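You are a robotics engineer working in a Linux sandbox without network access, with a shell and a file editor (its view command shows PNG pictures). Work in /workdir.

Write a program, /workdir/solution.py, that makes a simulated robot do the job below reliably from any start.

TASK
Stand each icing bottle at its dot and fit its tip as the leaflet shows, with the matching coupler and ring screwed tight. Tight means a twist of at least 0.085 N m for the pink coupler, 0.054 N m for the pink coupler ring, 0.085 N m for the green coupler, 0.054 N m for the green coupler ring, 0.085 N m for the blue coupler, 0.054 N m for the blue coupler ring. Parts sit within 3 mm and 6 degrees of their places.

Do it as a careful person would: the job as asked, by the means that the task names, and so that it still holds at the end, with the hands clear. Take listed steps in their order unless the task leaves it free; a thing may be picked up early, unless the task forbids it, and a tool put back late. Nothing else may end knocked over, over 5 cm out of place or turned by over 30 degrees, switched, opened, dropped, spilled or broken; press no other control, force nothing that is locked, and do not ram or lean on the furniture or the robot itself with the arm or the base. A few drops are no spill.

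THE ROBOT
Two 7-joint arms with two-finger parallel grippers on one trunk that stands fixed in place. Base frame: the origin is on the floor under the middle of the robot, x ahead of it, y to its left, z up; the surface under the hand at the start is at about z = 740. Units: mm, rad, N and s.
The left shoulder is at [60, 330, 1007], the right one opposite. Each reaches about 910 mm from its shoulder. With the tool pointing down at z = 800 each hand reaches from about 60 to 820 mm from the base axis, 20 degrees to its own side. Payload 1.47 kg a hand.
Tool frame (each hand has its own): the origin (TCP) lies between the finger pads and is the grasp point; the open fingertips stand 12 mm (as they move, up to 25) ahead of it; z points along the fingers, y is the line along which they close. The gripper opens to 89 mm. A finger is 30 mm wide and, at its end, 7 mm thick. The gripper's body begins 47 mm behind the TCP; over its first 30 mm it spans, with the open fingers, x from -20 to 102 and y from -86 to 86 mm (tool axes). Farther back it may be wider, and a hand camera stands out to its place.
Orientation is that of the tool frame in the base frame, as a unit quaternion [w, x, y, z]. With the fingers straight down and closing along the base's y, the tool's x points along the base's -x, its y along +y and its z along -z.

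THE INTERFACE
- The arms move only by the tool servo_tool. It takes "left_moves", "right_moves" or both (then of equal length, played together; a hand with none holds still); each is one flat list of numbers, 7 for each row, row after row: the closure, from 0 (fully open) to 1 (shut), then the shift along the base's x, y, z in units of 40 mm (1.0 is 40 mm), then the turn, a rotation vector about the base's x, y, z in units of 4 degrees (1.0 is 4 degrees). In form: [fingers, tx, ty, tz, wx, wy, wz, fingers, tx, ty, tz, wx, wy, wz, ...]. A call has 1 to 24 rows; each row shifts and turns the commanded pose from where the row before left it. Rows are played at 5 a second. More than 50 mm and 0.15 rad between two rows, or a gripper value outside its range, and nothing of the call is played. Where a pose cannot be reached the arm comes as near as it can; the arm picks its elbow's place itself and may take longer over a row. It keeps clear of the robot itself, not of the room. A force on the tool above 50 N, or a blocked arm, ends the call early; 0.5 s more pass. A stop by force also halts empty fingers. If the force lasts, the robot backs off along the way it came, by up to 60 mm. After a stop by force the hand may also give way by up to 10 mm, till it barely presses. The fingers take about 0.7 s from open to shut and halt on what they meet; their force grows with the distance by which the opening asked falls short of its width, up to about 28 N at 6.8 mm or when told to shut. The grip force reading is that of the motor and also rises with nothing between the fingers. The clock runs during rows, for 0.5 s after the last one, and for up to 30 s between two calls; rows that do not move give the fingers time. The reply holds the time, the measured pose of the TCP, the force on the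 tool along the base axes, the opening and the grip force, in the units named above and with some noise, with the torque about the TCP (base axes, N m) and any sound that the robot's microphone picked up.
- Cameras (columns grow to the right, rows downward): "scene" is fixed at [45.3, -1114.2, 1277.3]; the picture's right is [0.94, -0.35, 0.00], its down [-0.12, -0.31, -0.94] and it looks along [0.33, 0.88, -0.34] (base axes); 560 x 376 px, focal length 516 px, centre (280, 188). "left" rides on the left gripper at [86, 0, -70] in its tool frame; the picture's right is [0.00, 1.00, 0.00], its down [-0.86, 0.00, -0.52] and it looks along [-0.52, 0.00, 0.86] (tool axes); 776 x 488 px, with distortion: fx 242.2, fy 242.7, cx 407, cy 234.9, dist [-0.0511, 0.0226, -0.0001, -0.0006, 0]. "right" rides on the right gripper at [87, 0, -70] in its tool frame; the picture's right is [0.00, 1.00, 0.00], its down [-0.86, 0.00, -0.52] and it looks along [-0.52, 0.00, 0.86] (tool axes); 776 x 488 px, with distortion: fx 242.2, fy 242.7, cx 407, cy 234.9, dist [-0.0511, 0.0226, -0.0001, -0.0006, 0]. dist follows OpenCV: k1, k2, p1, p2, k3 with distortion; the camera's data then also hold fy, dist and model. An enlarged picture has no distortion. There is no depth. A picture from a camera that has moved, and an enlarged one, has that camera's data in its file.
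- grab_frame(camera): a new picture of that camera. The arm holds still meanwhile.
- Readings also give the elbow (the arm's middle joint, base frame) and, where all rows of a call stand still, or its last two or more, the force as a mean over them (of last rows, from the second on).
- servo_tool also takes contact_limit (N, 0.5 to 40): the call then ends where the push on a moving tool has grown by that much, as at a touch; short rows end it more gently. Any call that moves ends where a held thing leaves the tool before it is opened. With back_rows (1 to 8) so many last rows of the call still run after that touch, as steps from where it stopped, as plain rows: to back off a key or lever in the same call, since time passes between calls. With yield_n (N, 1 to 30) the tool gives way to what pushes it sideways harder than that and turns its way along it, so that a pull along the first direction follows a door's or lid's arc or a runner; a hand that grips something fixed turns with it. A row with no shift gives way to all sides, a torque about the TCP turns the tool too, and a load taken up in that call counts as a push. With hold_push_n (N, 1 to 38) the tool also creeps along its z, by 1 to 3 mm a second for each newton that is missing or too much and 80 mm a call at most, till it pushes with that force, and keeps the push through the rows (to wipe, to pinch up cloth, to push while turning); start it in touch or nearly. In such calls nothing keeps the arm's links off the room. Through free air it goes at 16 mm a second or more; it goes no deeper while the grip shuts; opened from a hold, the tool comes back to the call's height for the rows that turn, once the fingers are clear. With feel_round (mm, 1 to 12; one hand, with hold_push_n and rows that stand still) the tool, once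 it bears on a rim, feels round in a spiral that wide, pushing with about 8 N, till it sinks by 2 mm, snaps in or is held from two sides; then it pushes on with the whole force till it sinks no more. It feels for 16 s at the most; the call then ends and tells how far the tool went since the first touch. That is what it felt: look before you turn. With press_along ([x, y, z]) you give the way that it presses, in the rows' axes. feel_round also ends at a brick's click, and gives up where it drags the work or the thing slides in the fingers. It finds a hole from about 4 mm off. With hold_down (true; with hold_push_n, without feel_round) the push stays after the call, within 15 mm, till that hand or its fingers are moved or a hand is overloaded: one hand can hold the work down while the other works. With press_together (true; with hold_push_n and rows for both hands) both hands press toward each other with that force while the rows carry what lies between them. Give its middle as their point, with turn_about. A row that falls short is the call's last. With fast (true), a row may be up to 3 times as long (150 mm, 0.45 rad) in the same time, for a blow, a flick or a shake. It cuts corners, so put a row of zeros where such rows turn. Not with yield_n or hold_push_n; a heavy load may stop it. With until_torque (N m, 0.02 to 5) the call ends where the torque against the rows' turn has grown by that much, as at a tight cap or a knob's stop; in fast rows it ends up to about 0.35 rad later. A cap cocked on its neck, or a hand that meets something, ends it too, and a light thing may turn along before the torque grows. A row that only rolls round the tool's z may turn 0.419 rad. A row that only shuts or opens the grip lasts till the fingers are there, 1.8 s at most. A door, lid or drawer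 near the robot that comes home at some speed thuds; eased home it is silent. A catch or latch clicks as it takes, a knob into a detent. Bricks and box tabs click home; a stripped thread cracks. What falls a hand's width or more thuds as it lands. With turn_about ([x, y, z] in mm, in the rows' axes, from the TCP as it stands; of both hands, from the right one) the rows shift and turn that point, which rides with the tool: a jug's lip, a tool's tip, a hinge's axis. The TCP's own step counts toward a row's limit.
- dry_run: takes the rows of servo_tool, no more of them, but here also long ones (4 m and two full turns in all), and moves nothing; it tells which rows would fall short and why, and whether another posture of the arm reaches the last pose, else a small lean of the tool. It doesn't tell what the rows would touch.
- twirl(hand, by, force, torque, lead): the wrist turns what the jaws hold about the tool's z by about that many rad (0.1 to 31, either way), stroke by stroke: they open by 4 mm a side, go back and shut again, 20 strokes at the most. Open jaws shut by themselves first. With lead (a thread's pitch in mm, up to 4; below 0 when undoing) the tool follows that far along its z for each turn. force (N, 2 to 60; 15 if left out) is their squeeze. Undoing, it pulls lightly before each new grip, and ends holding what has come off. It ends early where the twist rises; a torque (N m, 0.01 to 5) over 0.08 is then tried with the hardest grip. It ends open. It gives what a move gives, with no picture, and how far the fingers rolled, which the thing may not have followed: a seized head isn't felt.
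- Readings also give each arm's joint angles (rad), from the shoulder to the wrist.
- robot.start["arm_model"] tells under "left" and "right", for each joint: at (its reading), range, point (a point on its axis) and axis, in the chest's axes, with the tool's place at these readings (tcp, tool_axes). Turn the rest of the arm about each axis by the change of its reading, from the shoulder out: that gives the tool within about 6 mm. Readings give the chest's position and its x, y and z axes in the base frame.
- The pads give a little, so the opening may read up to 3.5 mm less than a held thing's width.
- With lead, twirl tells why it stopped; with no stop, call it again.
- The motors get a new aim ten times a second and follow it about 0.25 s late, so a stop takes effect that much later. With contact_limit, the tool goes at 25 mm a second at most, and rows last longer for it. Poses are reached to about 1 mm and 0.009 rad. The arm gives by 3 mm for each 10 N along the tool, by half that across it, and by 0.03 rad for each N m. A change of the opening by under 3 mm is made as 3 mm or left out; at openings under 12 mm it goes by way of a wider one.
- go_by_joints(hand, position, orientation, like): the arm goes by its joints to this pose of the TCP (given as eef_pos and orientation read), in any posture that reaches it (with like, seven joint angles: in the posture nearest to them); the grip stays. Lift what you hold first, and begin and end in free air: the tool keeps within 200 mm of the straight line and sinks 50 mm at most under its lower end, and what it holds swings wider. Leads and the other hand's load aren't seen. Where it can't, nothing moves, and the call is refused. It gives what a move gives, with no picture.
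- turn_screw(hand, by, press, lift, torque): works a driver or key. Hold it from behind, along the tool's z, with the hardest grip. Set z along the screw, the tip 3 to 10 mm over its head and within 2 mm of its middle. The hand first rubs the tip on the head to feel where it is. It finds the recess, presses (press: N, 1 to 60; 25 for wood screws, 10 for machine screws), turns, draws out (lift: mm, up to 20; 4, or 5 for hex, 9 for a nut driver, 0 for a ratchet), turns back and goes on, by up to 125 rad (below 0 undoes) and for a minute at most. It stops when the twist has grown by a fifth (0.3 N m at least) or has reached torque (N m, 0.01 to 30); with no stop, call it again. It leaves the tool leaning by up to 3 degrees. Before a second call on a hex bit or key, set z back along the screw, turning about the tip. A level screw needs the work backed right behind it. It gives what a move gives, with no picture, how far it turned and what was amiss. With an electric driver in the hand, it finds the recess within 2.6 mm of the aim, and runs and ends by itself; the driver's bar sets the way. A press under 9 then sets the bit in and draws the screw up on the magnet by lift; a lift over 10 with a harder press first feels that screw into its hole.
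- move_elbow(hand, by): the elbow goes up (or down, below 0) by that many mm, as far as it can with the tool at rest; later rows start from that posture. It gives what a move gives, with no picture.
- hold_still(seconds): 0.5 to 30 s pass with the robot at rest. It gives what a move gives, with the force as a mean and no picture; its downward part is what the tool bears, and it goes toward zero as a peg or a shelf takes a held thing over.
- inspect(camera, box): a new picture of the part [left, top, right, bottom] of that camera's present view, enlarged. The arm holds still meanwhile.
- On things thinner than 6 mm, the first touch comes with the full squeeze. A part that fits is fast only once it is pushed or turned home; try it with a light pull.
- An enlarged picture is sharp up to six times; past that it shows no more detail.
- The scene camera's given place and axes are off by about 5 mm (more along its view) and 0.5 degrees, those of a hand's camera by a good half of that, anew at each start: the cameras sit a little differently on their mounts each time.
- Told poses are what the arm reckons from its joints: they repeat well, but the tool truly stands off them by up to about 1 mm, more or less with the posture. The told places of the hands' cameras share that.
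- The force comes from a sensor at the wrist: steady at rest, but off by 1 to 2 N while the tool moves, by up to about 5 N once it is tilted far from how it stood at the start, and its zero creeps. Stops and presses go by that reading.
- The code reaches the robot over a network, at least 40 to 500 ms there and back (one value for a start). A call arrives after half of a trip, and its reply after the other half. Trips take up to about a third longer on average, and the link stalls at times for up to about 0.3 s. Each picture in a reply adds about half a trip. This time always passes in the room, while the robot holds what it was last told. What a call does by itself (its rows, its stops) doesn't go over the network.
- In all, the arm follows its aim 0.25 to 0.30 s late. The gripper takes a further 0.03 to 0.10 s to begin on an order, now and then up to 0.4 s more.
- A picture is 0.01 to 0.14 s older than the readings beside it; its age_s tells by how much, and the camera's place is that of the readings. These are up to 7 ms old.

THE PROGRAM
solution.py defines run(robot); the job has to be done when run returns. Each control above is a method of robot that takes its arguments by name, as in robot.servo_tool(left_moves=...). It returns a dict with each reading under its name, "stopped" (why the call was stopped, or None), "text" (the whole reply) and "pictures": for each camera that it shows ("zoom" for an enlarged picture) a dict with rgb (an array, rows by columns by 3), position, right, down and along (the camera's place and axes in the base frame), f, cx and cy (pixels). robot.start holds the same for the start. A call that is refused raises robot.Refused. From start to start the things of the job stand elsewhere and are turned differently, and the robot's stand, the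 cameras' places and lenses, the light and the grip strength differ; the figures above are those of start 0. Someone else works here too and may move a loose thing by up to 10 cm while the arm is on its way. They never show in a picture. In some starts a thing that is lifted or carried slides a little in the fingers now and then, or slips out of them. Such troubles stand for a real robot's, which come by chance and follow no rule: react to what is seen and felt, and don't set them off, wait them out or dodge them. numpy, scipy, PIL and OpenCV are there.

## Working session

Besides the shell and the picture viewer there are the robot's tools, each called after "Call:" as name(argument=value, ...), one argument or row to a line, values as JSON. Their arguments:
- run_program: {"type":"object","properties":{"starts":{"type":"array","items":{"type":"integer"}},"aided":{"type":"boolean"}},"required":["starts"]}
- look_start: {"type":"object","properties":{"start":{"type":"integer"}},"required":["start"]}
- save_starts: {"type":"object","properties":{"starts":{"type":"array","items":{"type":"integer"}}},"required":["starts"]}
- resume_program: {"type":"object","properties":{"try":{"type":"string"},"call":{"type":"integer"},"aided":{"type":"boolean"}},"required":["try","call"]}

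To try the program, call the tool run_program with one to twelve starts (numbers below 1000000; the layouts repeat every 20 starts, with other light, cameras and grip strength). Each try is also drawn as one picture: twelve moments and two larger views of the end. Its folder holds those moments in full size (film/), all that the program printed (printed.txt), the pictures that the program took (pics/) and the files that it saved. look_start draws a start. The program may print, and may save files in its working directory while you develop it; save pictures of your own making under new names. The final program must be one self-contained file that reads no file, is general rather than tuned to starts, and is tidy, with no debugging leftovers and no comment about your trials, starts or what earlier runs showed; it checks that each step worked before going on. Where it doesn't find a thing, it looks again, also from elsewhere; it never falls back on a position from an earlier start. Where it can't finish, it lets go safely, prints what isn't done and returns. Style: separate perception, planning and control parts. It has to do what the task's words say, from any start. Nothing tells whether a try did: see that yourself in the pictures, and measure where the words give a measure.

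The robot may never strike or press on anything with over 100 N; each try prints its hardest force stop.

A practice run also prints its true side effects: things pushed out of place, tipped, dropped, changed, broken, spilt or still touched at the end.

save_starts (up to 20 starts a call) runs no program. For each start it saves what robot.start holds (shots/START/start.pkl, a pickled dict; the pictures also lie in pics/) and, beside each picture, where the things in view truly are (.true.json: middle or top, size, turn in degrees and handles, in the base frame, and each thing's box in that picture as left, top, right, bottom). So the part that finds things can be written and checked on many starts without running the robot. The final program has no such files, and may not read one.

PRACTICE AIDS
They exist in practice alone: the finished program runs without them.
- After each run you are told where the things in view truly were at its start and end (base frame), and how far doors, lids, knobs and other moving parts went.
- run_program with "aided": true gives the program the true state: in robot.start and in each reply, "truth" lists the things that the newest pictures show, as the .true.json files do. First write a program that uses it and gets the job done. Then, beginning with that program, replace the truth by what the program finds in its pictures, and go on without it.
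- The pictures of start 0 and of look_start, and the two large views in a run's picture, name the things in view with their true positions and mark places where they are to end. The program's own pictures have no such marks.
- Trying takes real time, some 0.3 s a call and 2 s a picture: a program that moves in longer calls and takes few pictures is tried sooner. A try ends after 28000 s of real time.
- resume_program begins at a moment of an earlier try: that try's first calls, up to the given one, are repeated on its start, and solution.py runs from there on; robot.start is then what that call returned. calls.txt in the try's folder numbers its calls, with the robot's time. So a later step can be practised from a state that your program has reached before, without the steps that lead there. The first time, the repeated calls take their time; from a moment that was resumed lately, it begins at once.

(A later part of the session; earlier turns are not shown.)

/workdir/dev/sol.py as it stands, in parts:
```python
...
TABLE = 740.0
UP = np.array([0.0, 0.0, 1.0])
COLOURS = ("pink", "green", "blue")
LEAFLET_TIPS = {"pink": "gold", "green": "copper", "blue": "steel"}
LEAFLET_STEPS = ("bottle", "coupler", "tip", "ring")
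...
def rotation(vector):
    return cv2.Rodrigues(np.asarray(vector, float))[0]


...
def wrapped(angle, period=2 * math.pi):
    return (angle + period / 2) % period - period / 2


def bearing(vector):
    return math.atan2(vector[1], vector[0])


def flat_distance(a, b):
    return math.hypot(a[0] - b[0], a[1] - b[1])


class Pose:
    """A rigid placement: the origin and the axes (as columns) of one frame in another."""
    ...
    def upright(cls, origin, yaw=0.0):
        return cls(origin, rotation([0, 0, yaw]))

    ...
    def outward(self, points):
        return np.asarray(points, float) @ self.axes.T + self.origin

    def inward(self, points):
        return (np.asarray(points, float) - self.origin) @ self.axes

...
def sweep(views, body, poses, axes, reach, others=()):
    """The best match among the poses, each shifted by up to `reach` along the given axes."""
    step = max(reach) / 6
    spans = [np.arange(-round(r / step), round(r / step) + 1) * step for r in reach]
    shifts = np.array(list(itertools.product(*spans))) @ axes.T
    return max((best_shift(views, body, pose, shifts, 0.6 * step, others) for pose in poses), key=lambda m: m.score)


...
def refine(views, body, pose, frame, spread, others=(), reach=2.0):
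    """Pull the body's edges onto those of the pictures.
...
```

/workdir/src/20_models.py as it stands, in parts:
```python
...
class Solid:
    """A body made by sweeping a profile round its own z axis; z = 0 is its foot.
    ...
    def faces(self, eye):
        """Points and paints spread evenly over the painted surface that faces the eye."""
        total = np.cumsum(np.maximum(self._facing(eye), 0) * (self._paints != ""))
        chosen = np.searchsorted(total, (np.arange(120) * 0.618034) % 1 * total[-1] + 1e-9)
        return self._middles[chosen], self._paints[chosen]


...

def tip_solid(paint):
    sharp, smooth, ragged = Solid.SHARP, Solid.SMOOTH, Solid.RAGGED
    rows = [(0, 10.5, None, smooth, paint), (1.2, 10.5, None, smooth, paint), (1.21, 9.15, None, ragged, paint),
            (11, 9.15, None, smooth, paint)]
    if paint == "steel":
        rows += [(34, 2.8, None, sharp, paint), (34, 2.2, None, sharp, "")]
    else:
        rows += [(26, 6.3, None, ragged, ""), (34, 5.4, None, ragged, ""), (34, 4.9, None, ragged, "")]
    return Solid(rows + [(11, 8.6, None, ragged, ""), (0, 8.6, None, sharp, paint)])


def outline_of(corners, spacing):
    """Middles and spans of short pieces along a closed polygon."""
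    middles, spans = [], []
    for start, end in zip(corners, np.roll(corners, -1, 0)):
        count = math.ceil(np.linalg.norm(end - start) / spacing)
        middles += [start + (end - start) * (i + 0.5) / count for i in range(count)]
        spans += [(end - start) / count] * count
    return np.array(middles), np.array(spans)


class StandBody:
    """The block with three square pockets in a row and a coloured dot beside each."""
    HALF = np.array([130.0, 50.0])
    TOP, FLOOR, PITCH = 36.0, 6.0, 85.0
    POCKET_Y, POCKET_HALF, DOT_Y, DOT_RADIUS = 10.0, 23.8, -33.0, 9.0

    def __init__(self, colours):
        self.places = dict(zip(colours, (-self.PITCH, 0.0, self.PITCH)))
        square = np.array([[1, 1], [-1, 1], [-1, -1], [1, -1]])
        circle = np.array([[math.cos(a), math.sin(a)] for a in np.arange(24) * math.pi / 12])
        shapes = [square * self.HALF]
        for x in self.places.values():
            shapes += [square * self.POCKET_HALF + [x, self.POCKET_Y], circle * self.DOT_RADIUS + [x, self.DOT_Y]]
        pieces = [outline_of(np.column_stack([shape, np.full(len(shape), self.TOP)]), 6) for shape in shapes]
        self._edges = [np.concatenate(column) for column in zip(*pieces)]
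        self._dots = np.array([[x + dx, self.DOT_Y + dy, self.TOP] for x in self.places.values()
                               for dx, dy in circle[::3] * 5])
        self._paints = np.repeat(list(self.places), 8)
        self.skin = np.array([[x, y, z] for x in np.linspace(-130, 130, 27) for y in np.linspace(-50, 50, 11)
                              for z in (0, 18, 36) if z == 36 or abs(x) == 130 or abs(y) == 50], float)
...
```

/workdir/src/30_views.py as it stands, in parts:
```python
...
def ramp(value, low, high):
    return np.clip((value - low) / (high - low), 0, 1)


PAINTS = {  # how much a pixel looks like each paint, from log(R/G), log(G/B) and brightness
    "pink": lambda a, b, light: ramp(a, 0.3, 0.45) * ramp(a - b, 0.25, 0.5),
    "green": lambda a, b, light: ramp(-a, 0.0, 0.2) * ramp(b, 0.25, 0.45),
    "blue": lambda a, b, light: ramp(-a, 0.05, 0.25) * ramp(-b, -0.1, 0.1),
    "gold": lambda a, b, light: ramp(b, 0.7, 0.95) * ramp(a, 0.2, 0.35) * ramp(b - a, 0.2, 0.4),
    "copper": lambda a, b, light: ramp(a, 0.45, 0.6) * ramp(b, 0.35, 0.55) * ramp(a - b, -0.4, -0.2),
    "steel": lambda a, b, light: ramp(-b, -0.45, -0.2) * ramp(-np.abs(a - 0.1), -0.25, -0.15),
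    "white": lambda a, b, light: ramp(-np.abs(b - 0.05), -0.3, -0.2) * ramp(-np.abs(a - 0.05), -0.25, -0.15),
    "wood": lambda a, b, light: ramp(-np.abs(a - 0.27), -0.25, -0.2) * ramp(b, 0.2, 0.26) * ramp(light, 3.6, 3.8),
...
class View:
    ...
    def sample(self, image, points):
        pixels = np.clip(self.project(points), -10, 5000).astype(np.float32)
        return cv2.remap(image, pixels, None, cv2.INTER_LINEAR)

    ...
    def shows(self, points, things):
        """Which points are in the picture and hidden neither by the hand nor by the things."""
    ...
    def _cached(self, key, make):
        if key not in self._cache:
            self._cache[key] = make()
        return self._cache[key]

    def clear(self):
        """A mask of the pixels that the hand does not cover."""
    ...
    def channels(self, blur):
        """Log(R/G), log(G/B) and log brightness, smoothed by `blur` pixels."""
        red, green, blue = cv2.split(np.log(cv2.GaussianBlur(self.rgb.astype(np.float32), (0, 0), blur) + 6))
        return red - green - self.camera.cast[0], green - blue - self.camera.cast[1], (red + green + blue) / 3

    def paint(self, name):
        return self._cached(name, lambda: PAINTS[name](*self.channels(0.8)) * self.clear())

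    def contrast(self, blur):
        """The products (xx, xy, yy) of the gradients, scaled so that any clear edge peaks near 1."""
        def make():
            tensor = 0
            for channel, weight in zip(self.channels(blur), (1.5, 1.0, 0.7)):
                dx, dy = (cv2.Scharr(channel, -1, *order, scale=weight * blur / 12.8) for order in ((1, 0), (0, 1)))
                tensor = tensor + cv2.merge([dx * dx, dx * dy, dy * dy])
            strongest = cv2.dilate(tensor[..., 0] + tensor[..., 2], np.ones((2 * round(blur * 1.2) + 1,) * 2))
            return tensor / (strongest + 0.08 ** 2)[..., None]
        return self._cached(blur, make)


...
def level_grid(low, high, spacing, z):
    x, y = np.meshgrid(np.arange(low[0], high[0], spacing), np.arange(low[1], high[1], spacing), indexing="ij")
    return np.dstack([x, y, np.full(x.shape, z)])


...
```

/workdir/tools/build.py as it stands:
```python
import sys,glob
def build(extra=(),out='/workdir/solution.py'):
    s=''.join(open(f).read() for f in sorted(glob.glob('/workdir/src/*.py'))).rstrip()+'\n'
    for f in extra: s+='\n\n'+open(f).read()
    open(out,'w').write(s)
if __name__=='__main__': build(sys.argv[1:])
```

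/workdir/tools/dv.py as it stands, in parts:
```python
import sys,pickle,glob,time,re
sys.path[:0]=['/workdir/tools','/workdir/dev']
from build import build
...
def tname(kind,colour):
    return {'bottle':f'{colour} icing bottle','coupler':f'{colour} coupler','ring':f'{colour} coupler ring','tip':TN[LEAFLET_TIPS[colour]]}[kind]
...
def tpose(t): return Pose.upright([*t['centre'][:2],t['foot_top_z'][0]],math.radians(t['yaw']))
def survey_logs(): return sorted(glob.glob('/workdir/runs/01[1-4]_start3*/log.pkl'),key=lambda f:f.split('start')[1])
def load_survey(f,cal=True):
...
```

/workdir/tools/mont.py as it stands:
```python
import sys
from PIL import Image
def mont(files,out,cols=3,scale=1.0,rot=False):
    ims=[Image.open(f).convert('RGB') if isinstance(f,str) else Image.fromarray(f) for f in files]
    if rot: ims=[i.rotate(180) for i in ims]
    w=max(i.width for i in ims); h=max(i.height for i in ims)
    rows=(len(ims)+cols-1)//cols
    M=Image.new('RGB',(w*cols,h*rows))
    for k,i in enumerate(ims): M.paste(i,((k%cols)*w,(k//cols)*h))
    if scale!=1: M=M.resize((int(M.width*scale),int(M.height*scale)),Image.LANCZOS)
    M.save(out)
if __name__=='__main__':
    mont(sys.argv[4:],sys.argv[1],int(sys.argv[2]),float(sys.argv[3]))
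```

View /workdir/view/a.png

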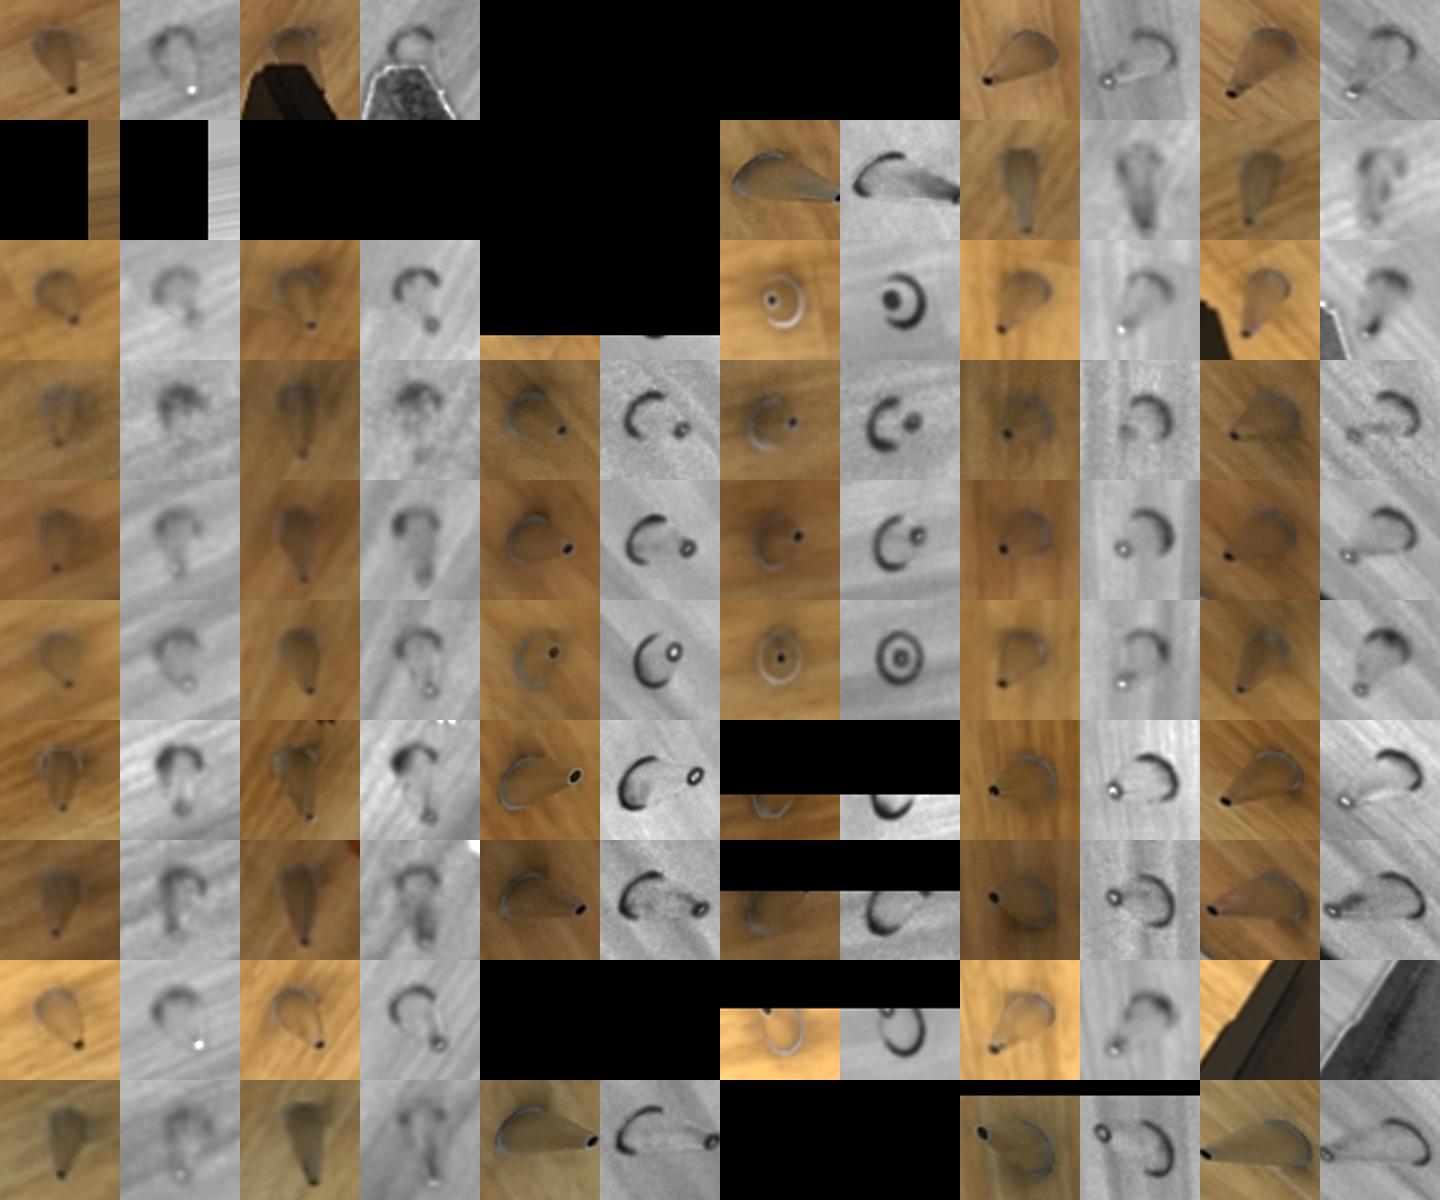

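```bash
cd /workdir; python - <<'E'
s=open('src/20_models.py').read()
a=s.index('def tip_solid'); b=s.index('def outline_of')
s=s[:a]+'''def tip_solid(paint):
    sharp, smooth, ragged = Solid.SHARP, Solid.SMOOTH, Solid.RAGGED
    if paint == "steel":
        upper = [(1.21, 9.15, None, smooth, "mirror"), (11, 9.15, None, smooth, "mirror"),
                 (34, 2.8, None, sharp, "mirror"), (34, 2.2, None, sharp, "")]
    else:
        upper = [(1.21, 9.15, None, ragged, paint), (11, 9.15, None, smooth, paint), (26, 6.3, None, ragged, ""),
                 (34, 5.4, None, ragged, ""), (34, 4.9, None, ragged, "")]
    return Solid([(0, 10.5, None, smooth, paint), (1.2, 10.5, None, smooth, paint), *upper,
                  (11, 8.6, None, ragged, ""), (0, 8.6, None, sharp, paint)])


@dataclass(frozen=True)
class Kind:
    """What the job needs to know about one kind of part."""
    solid: object       # makes its Solid from a paint
    seat: float         # height of its foot above the pocket's floor when it is home
    entry: float        # the same when it rests loose on its thread
    approach: float     # height above the pocket's floor of what it has to pass first
    width: float        # between the fingers
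    grip: float         # height on the part at which the fingertips take it
    lying: tuple        # the leans at which it can lie on a table
    pitch: float = 0.0  # of its thread
    twist: float = 0.0  # N m with which it is tightened


KINDS = {
    "bottle": Kind(bottle_solid, seat=0, entry=0, approach=30, width=44, grip=45, lying=(90,)),
    "coupler": Kind(coupler_solid, seat=82, entry=90, approach=94, width=36, grip=3, lying=(90, 121),
                    pitch=4, twist=0.2),
    "tip": Kind(tip_solid, seat=107, entry=107, approach=117, width=18, grip=3, lying=(100,)),
    "ring": Kind(ring_solid, seat=99, entry=105, approach=141, width=30, grip=2, lying=(90, 180),
                 pitch=3, twist=0.14),
}


class Part:
    """One loose part, with where it was last seen."""

    def __init__(self, step, colour):
        self.step, self.colour, self.kind = step, colour, KINDS[step]
        self.paint = LEAFLET_TIPS[colour] if step == "tip" else colour
        self.name = f"{self.paint} {step}"
        self.solid = self.kind.solid(self.paint)
        self.pose = None
        self.mounted = False  # on its place in the stand, though perhaps not tight yet
        self.done = False

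    @property
    def middle(self):
        return self.pose.outward(UP * self.solid.height / 2)

    def resting(self, place, yaw, lean=0.0):
        """Its pose with its middle over `place`, a point of the surface that it rests on."""
        axes = rotation([0, 0, yaw]) @ rotation([0, lean, 0])
        middle = axes[:, 2] * self.solid.height / 2
        return Pose(place - np.array([middle[0], middle[1], np.min(self.solid.skin @ axes[2])]), axes)


'''+s[b:]
s=s.replace('''* (self._paints != ""))''','''* ~np.isin(self._paints, ("", "mirror")))''')
open('src/20_models.py','w').write(s)
s=open('src/30_views.py').read()
s=s.replace('''    "steel": lambda a, b, light: ramp(-b, -0.45, -0.2) * ramp(-np.abs(a - 0.1), -0.25, -0.15),\n''','')
s=s.replace('''    def paint(self, name):
        return self._cached(name, lambda: PAINTS[name](*self.channels(0.8)) * self.clear())
''','''    def paint(self, name):
        """How much each pixel looks like the paint, from 0 to 1."""
        def make():
            return self._steel() if name == "steel" else PAINTS[name](*self.channels(0.8))
        return self._cached(name, lambda: make() * self.clear())

    def _steel(self):
        """Steel mirrors the table; only its level faces show, as narrow patches greyer than the wood."""
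        scale = self.focal[0] / (self.pose.origin[2] - TABLE)
        a, b, _ = self.channels(max(0.7, 0.4 * scale))
        around = cv2.morphologyEx(b, cv2.MORPH_CLOSE, np.ones((2 * round(7 * scale) + 1,) * 2))
        neutral = cv2.erode(ramp(-np.abs(a - 0.17), -0.3, -0.2), np.ones((5, 5)))
        return ramp(around - b, 0.06, 0.2) * ramp(around, 0.25, 0.35) * ramp(-around, -0.9, -0.75) * neutral
''')
open('src/30_views.py','w').write(s)
E
cat > src/34_search.py <<'E'

TABLE_LOW, TABLE_HIGH = (130.0, -780.0), (1030.0, 780.0)


def paint_shares(views, paint, grid):
    """For each point of the grid, the share of the views of it that show the paint there."""
    total, weight = 0, 0.05
    for view in views:
        rays = view.pose.origin - grid
        steepness = np.maximum(rays[..., 2] / np.linalg.norm(rays, axis=2), 0) ** 2
        total = total + steepness * view.sample(view.paint(paint), grid)
        weight = weight + steepness * view.sample(view.clear(), grid)
    return total / weight


def peaks_of(response, floor):
    cells = np.argwhere((response == cv2.dilate(response, np.ones((9, 9)))) & (response > floor))
    return sorted(map(tuple, cells), key=lambda cell: -response[cell])


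def sightings(views, paint, heights, radius):
    """The places, best first, where the views agree on a patch of this paint and size at these heights."""
    grids = [level_grid(TABLE_LOW, TABLE_HIGH, 3.0, z) for z in heights]
    share = np.mean([paint_shares(views, paint, grid) for grid in grids], axis=0)
    core, around = (cv2.GaussianBlur(share, (0, 0), radius / 3.0 * k) for k in (0.7, 2.0))
    return [grids[0][cell][:2] for cell in peaks_of(core - 0.8 * around, 0.01)]


def find_stand(views):
    """The stand's body and pose, from three dots of different colours in a row; None if it is not seen."""
    dots = {colour: sightings(views, colour, [TABLE + StandBody.TOP], 7)[:6] for colour in COLOURS}
    found = []
    for colours in itertools.permutations(COLOURS):
        for first, middle, last in itertools.product(*(dots[colour] for colour in colours)):
            in_row = flat_distance(first + last, 2 * middle) < 14
            if in_row and abs(flat_distance(first, last) - 2 * StandBody.PITCH) < 10:
                body = StandBody(colours)
                row = Pose.upright([*(first + middle + last) / 3, TABLE], bearing(last - first))
                pose = row @ Pose([0, -StandBody.DOT_Y, 0])
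                match = refine(views, body, pose, pose, [4, 4, 0, 0, 0, 0.04], reach=4)
                if match.edges > 0.35 and match.paint > 0.6:
                    found.append((match.score, body, match.pose))
    return max(found, key=lambda entry: entry[0])[1:] if found else None


def match_resting(views, part, place, others, fallen):
    """The best match for a part that stands near `place`, or, if it may have `fallen`, lies there."""
    yaws = np.radians(np.arange(0, 90, 15)) if part.solid.square else [0.0]
    families = [[part.resting(place, yaw) for yaw in yaws]]
    for lean in part.kind.lying if fallen else ():
        yaws = np.radians(np.arange(0, 360, 15)) if lean < 180 else [0.0]
        families.append([part.resting(place, yaw, math.radians(lean)) for yaw in yaws])
    reach = 8 + part.solid.height / 8
    views = sorted((view for view in views if view.shows(place[None] + UP * 10, ())[0]),
                   key=lambda view: np.linalg.norm(view.pose.origin - place))[:4]
    matches = []
    for poses in families:
        rough = sweep(views, part.solid, poses, np.eye(3), (reach, reach, 0), others)
        matches.append(settle_match(views, part, rough.pose, others, reach / 5))
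    return max(matches, key=lambda match: match.score)


def settle_match(views, part, pose, others, reach):
    """Refine the pose of a part that rests on a level surface."""
    turns = part.solid.square or 0.5 < pose.lean < 2.6
    pivot = Pose(pose.outward(UP * part.solid.height / 2))
    return refine(views, part.solid, pose, pivot, [4, 4, 0, 0, 0, 0.15 * turns], others, reach)


def convincing(part, match):
    return match.seen > 0.4 and match.edges > 0.3 and match.paint > (0.25 if part.paint == "steel" else 0.6)


def find_part(views, part, scene, fallen):
    """Search the views for a loose part; None if it is not seen."""
    others = scene.things(without=part)
    heights = {"bottle": (15, 40), "coupler": (8, 20), "ring": (8,), "tip": (5, 15)}[part.step]
    places = sightings(views, part.paint, TABLE + np.array((1,) if part.paint == "steel" else heights),
                       part.solid.radius)
    places = [place for place in places if not scene.taken(place, part)][:6 if part.paint == "steel" else 3]
    matches = [match_resting(views, part, scene.surface_at(place), others, fallen) for place in places]
    matches = [match for match in matches if convincing(part, match)]
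    return max(matches, key=lambda match: match.score, default=None)

E
cat > src/36_scene.py <<'E'

class Scene:
    """What is known of the table, the stand and the parts."""
    CELL = 10.0

    def __init__(self):
        self.parts = [Part(step, colour) for step in LEAFLET_STEPS for colour in COLOURS]
        self.stand = self.stand_pose = None
        self.fixtures = np.zeros((0, 3))
        self.bare = np.zeros((0, 3))

    def things(self, without=None):
        """The bodies whose places are known, with their poses."""
        known = [(part.solid, part.pose) for part in self.parts if part is not without and part.pose is not None]
        return known + [(self.stand, self.stand_pose)]

    def on_stand(self, place, margin=0.0):
        return np.all(np.abs(self.stand_pose.inward([*place[:2], TABLE])[:2]) < StandBody.HALF + margin)

    def surface_at(self, place):
        return np.array([place[0], place[1], TABLE + (StandBody.TOP if self.on_stand(place) else 0)])

    def taken(self, place, by):
        """Whether another part or one of the stand's dots is known to be at the place."""
        dot = self.stand_pose.outward([self.stand.places[by.colour], StandBody.DOT_Y, 0])
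        return flat_distance(place, dot) < 6 or any(
            flat_distance(place, part.middle) < part.solid.radius + 4
            for part in self.parts if part is not by and part.pose is not None)

    def map_table(self, views):
        """Find the bare table, and take whatever else stands on it or behind it as a fixture."""
        grid = level_grid(TABLE_LOW, TABLE_HIGH, self.CELL, TABLE)
        wood = np.max([view.sample(view.paint("wood"), grid) for view in views], axis=0) > 0.5
        wood = cv2.morphologyEx(wood.astype(np.uint8), cv2.MORPH_OPEN, np.ones((3, 3)))
        count, labels, stats, _ = cv2.connectedComponentsWithStats(wood, connectivity=4)
        table = (labels == 1 + np.argmax(stats[1:, cv2.CC_STAT_AREA])).astype(np.uint8)
        for body, pose in self.things():
            cells = (pose.outward(body.skin)[:, 1::-1] - TABLE_LOW[::-1]) / self.CELL
            footprint = cv2.fillConvexPoly(np.zeros_like(table), cv2.convexHull(np.round(cells).astype(np.int32)), 1)
            table |= cv2.dilate(footprint, np.ones((3, 3)))
        table = cv2.morphologyEx(table, cv2.MORPH_CLOSE, np.ones((5, 5)))
        self.bare = grid[cv2.erode(table, np.ones((11, 11)), borderValue=0) > 0]
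        self.front = TABLE_LOW[0] + self.CELL * np.argmax(table.sum(1) > 0.5 * table.sum(1).max())
        self.side = TABLE_HIGH[1] - self.CELL * np.argmax(table.sum(0)[::-1] > 0.4 * table.sum(0).max())
        # Things such as the leaflet lean back from their foot; beyond the table's side there is a wall.
        depth = cv2.distanceTransform(1 - table, cv2.DIST_L2, 5) * self.CELL
        leaning = (table == 0) & (depth < 200) & (grid[..., 0] > self.front + 60) & (grid[..., 1] < self.side)
        slope = grid[leaning] + UP * np.minimum(2 * depth[leaning], 270)[:, None]
        wall = [[x, self.side, z] for x in np.arange(0, 1000, 20) for z in TABLE + np.arange(0, 500, 20)]
        self.fixtures = np.concatenate([slope, wall])
        self.debug = table

E
cat > dev/t5.py <<'E'
import sys; sys.path.insert(0,'/workdir/tools')
from dv import *
ims=[]
for f in survey_logs()[int(sys.argv[1])::2]:
    S,cams,V,T=load_survey(f); out=[]; A=V['left']+V['right']; t0=time.time()
    sc=Scene(); sc.stand,sc.stand_pose=find_stand(A)
    for p in sc.parts:
        m=find_part(A,p,sc,False); tp=tpose(T[tname(p.step,p.colour)])
        if m is None: out.append(p.name+' MISSING'); continue
        p.pose=m.pose; d=flat_distance(m.pose.origin,tp.origin)
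        out.append(f"{p.step[0]}{d:.0f}{'!!!' if d>3 else ''}"+(f'/{math.degrees(wrapped(m.pose.yaw-tp.yaw,math.pi/2)):.0f}' if p.solid.square else '')+f':{m.edges*100:.0f},{m.paint*100:.0f}')
    sc.map_table(A)
    im=np.repeat(sc.debug[...,None]*np.uint8(160),3,2)
    for q in sc.bare: im[int((q[0]-TABLE_LOW[0])/10),int((q[1]-TABLE_LOW[1])/10)]=(200,170,90)
    for q in sc.fixtures:
        i,j=int((q[0]-TABLE_LOW[0])/10),int((q[1]-TABLE_LOW[1])/10)
        if 0<=i<im.shape[0] and j<im.shape[1]: im[i,j]=(0,0,60+min(195,q[2]-740))
    im=cv2.resize(im,None,fx=2,fy=2,interpolation=cv2.INTER_NEAREST)
    px=lambda q:(int((q[1]-TABLE_LOW[1])/5+1),int((q[0]-TABLE_LOW[0])/5+1))
    for p in sc.parts:
        if p.pose: cv2.circle(im,px(p.pose.origin),3,(255,0,0),-1)
    if 'icing bottle leaflet' in T:
        lp=tpose(T['icing bottle leaflet']); cv2.line(im,px(lp.outward([-210,-96,0])),px(lp.outward([210,-96,0])),(0,255,0),1)
    ims.append(im[::-1,::-1].copy())
    print(f[-11:-8],' '.join(out),sc.front,sc.side,round(time.time()-t0,1),flush=True)
mont(ims,'view/%s.png'%'ab'[int(sys.argv[1])],5,1.0)
E
python -c "import sys; sys.path.insert(0,'tools'); import dv"; (OMP_NUM_THREADS=1 python dev/t5.py 0 > view/o0.txt 2>&1 & sleep 1; OMP_NUM_THREADS=1 python dev/t5.py 1 > view/o1.txt 2>&1; wait); cat view/o0.txt view/o1.txt; python tools/mont.py view/c.png 1 1 view/a.png view/b.png
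```

```text
300 b1/-0:57,81 b4!!!/-2:62,86 b1/0:59,76 c1:57,97 c1:55,81 c2:54,79 t1:43,66 t1:53,65 t530!!!:32,65 r1:74,95 r1:73,88 r0:73,80 250.0 680.0 11.3
302 b4!!!/-6:62,71 b3/-2:64,84 b2/0:62,78 c1:58,96 c1:56,91 c1:55,78 t4!!!:53,92 t2:52,63 t3:45,64 r1:74,95 r2:69,94 r1:70,86 400.0 480.0 11.6
304 b4!!!/0:69,92 b3!!!/3:62,78 b3/-1:57,71 c0:54,87 c1:57,94 c1:55,86 gold tip MISSING t2:52,65 t580!!!:32,71 r1:71,86 r1:72,85 r1:70,73 350.0 680.0 12.3
306 b1/-4:56,81 b1/0:60,80 b1/-1:57,65 c0:56,97 c1:52,77 c1:56,84 t1:42,76 t1:51,64 t2:34,90 r1:66,85 r1:57,70 r1:67,70 250.0 530.0 13.2
308 b1/-0:60,80 b1/-0:61,83 b1/0:60,61 c1:62,94 c0:55,84 c0:55,83 t4!!!:40,69 copper tip MISSING t2:36,80 r2:59,82 r2:58,73 r1:66,63 200.0 480.0 11.8
310 b1/0:57,76 b0/0:59,81 b0/-0:54,76 c0:56,91 c0:54,86 c1:54,75 t3:40,76 copper tip MISSING t536!!!:32,47 r1:68,75 r1:61,79 r1:61,65 200.0 580.0 13.0
312 b2/-2:53,81 b2/-1:69,84 b2/-1:61,60 c0:59,97 c0:59,96 c0:62,92 t1:50,92 copper tip MISSING t444!!!:49,74 r0:73,92 r1:72,91 r1:72,76 350.0 680.0 12.2
314 b2/-1:58,92 b0/-0:57,76 b1/0:60,67 c1:57,96 c1:57,81 c0:55,84 t2:44,69 t1:55,63 t0:37,90 r0:66,97 r1:58,72 r1:71,78 250.0 480.0 12.7
316 b3/1:58,83 b3/-1:68,76 b1/0:60,69 c0:59,97 c1:61,96 c0:58,84 t2:55,80 t2:52,75 t577!!!:34,58 r1:74,89 r2:73,92 r2:68,78 350.0 630.0 11.0
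318 b1/-1:62,82 b1/2:58,85 b1/-2:57,72 c2:60,95 c1:56,92 c1:56,88 t3!!!:44,89 copper tip MISSING t3:40,77 r2:72,95 r2:72,91 r2:72,74 300.0 540.0 13.1
301 b2/-0:49,85 b1/0:58,81 blue bottle MISSING c1:58,93 c1:56,87 c1:55,76 t1:51,87 copper tip MISSING t1:34,90 r1:65,90 r0:60,78 r0:67,67 250.0 530.0 12.2
303 b2/-0:57,79 b2/-1:56,71 b2/1:50,80 c2:58,89 c2:54,72 c1:57,85 t4!!!:48,82 copper tip MISSING t1:34,85 r1:65,78 r1:68,84 r1:70,74 300.0 530.0 11.9
305 b3/1:67,93 b4!!!/-8:70,88 b1/-3:60,72 c0:56,97 c1:54,91 c1:59,93 t2:50,76 copper tip MISSING t556!!!:30,62 r1:71,93 r2:61,80 r1:70,79 350.0 580.0 12.2
307 b1/-0:61,85 b1/1:57,84 b1/0:59,83 c1:53,93 c1:53,89 c1:56,86 t1:47,88 copper tip MISSING t1:36,77 r1:73,92 r1:71,90 r1:73,78 300.0 580.0 13.3
309 b1/0:62,79 b0/1:57,71 b1/-0:53,69 c0:56,89 c1:56,88 c1:54,80 t3!!!:43,82 copper tip MISSING t1:37,95 r0:64,81 r0:58,70 r0:71,77 250.0 480.0 12.1
311 b1/1:59,81 b1/0:59,73 b1/0:59,67 c1:56,94 c0:57,90 c1:53,74 t0:49,88 copper tip MISSING t0:35,92 r1:71,85 r1:66,81 r1:69,71 250.0 530.0 12.5
313 b1/2:49,78 b2/-2:62,84 b1/-1:60,73 c1:57,97 c0:55,77 c1:58,87 t1:47,81 t0:53,72 t624!!!:31,84 r1:72,90 r0:73,88 r0:72,77 250.0 680.0 12.0
315 b1/0:57,87 b3/-1:66,82 b1/-0:60,76 c1:54,91 c1:58,91 c1:61,90 t2:40,72 t1:49,61 t656!!!:34,83 r0:67,88 r1:74,90 r1:68,73 250.0 680.0 12.3
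317 b2/-1:57,92 b1/2:55,74 b0/1:56,67 c1:59,94 c1:55,86 c0:55,77 t5!!!:45,88 copper tip MISSING t1:40,89 r1:73,92 r2:69,76 r2:70,73 250.0 480.0 12.2
319 b1/0:57,88 b4!!!/-3:62,86 b1/-0:58,72 c1:57,97 c1:56,91 c1:57,87 t2:46,85 copper tip MISSING t557!!!:32,74 r1:74,90 r1:70,88 r1:64,82 350.0 680.0 12.2
```

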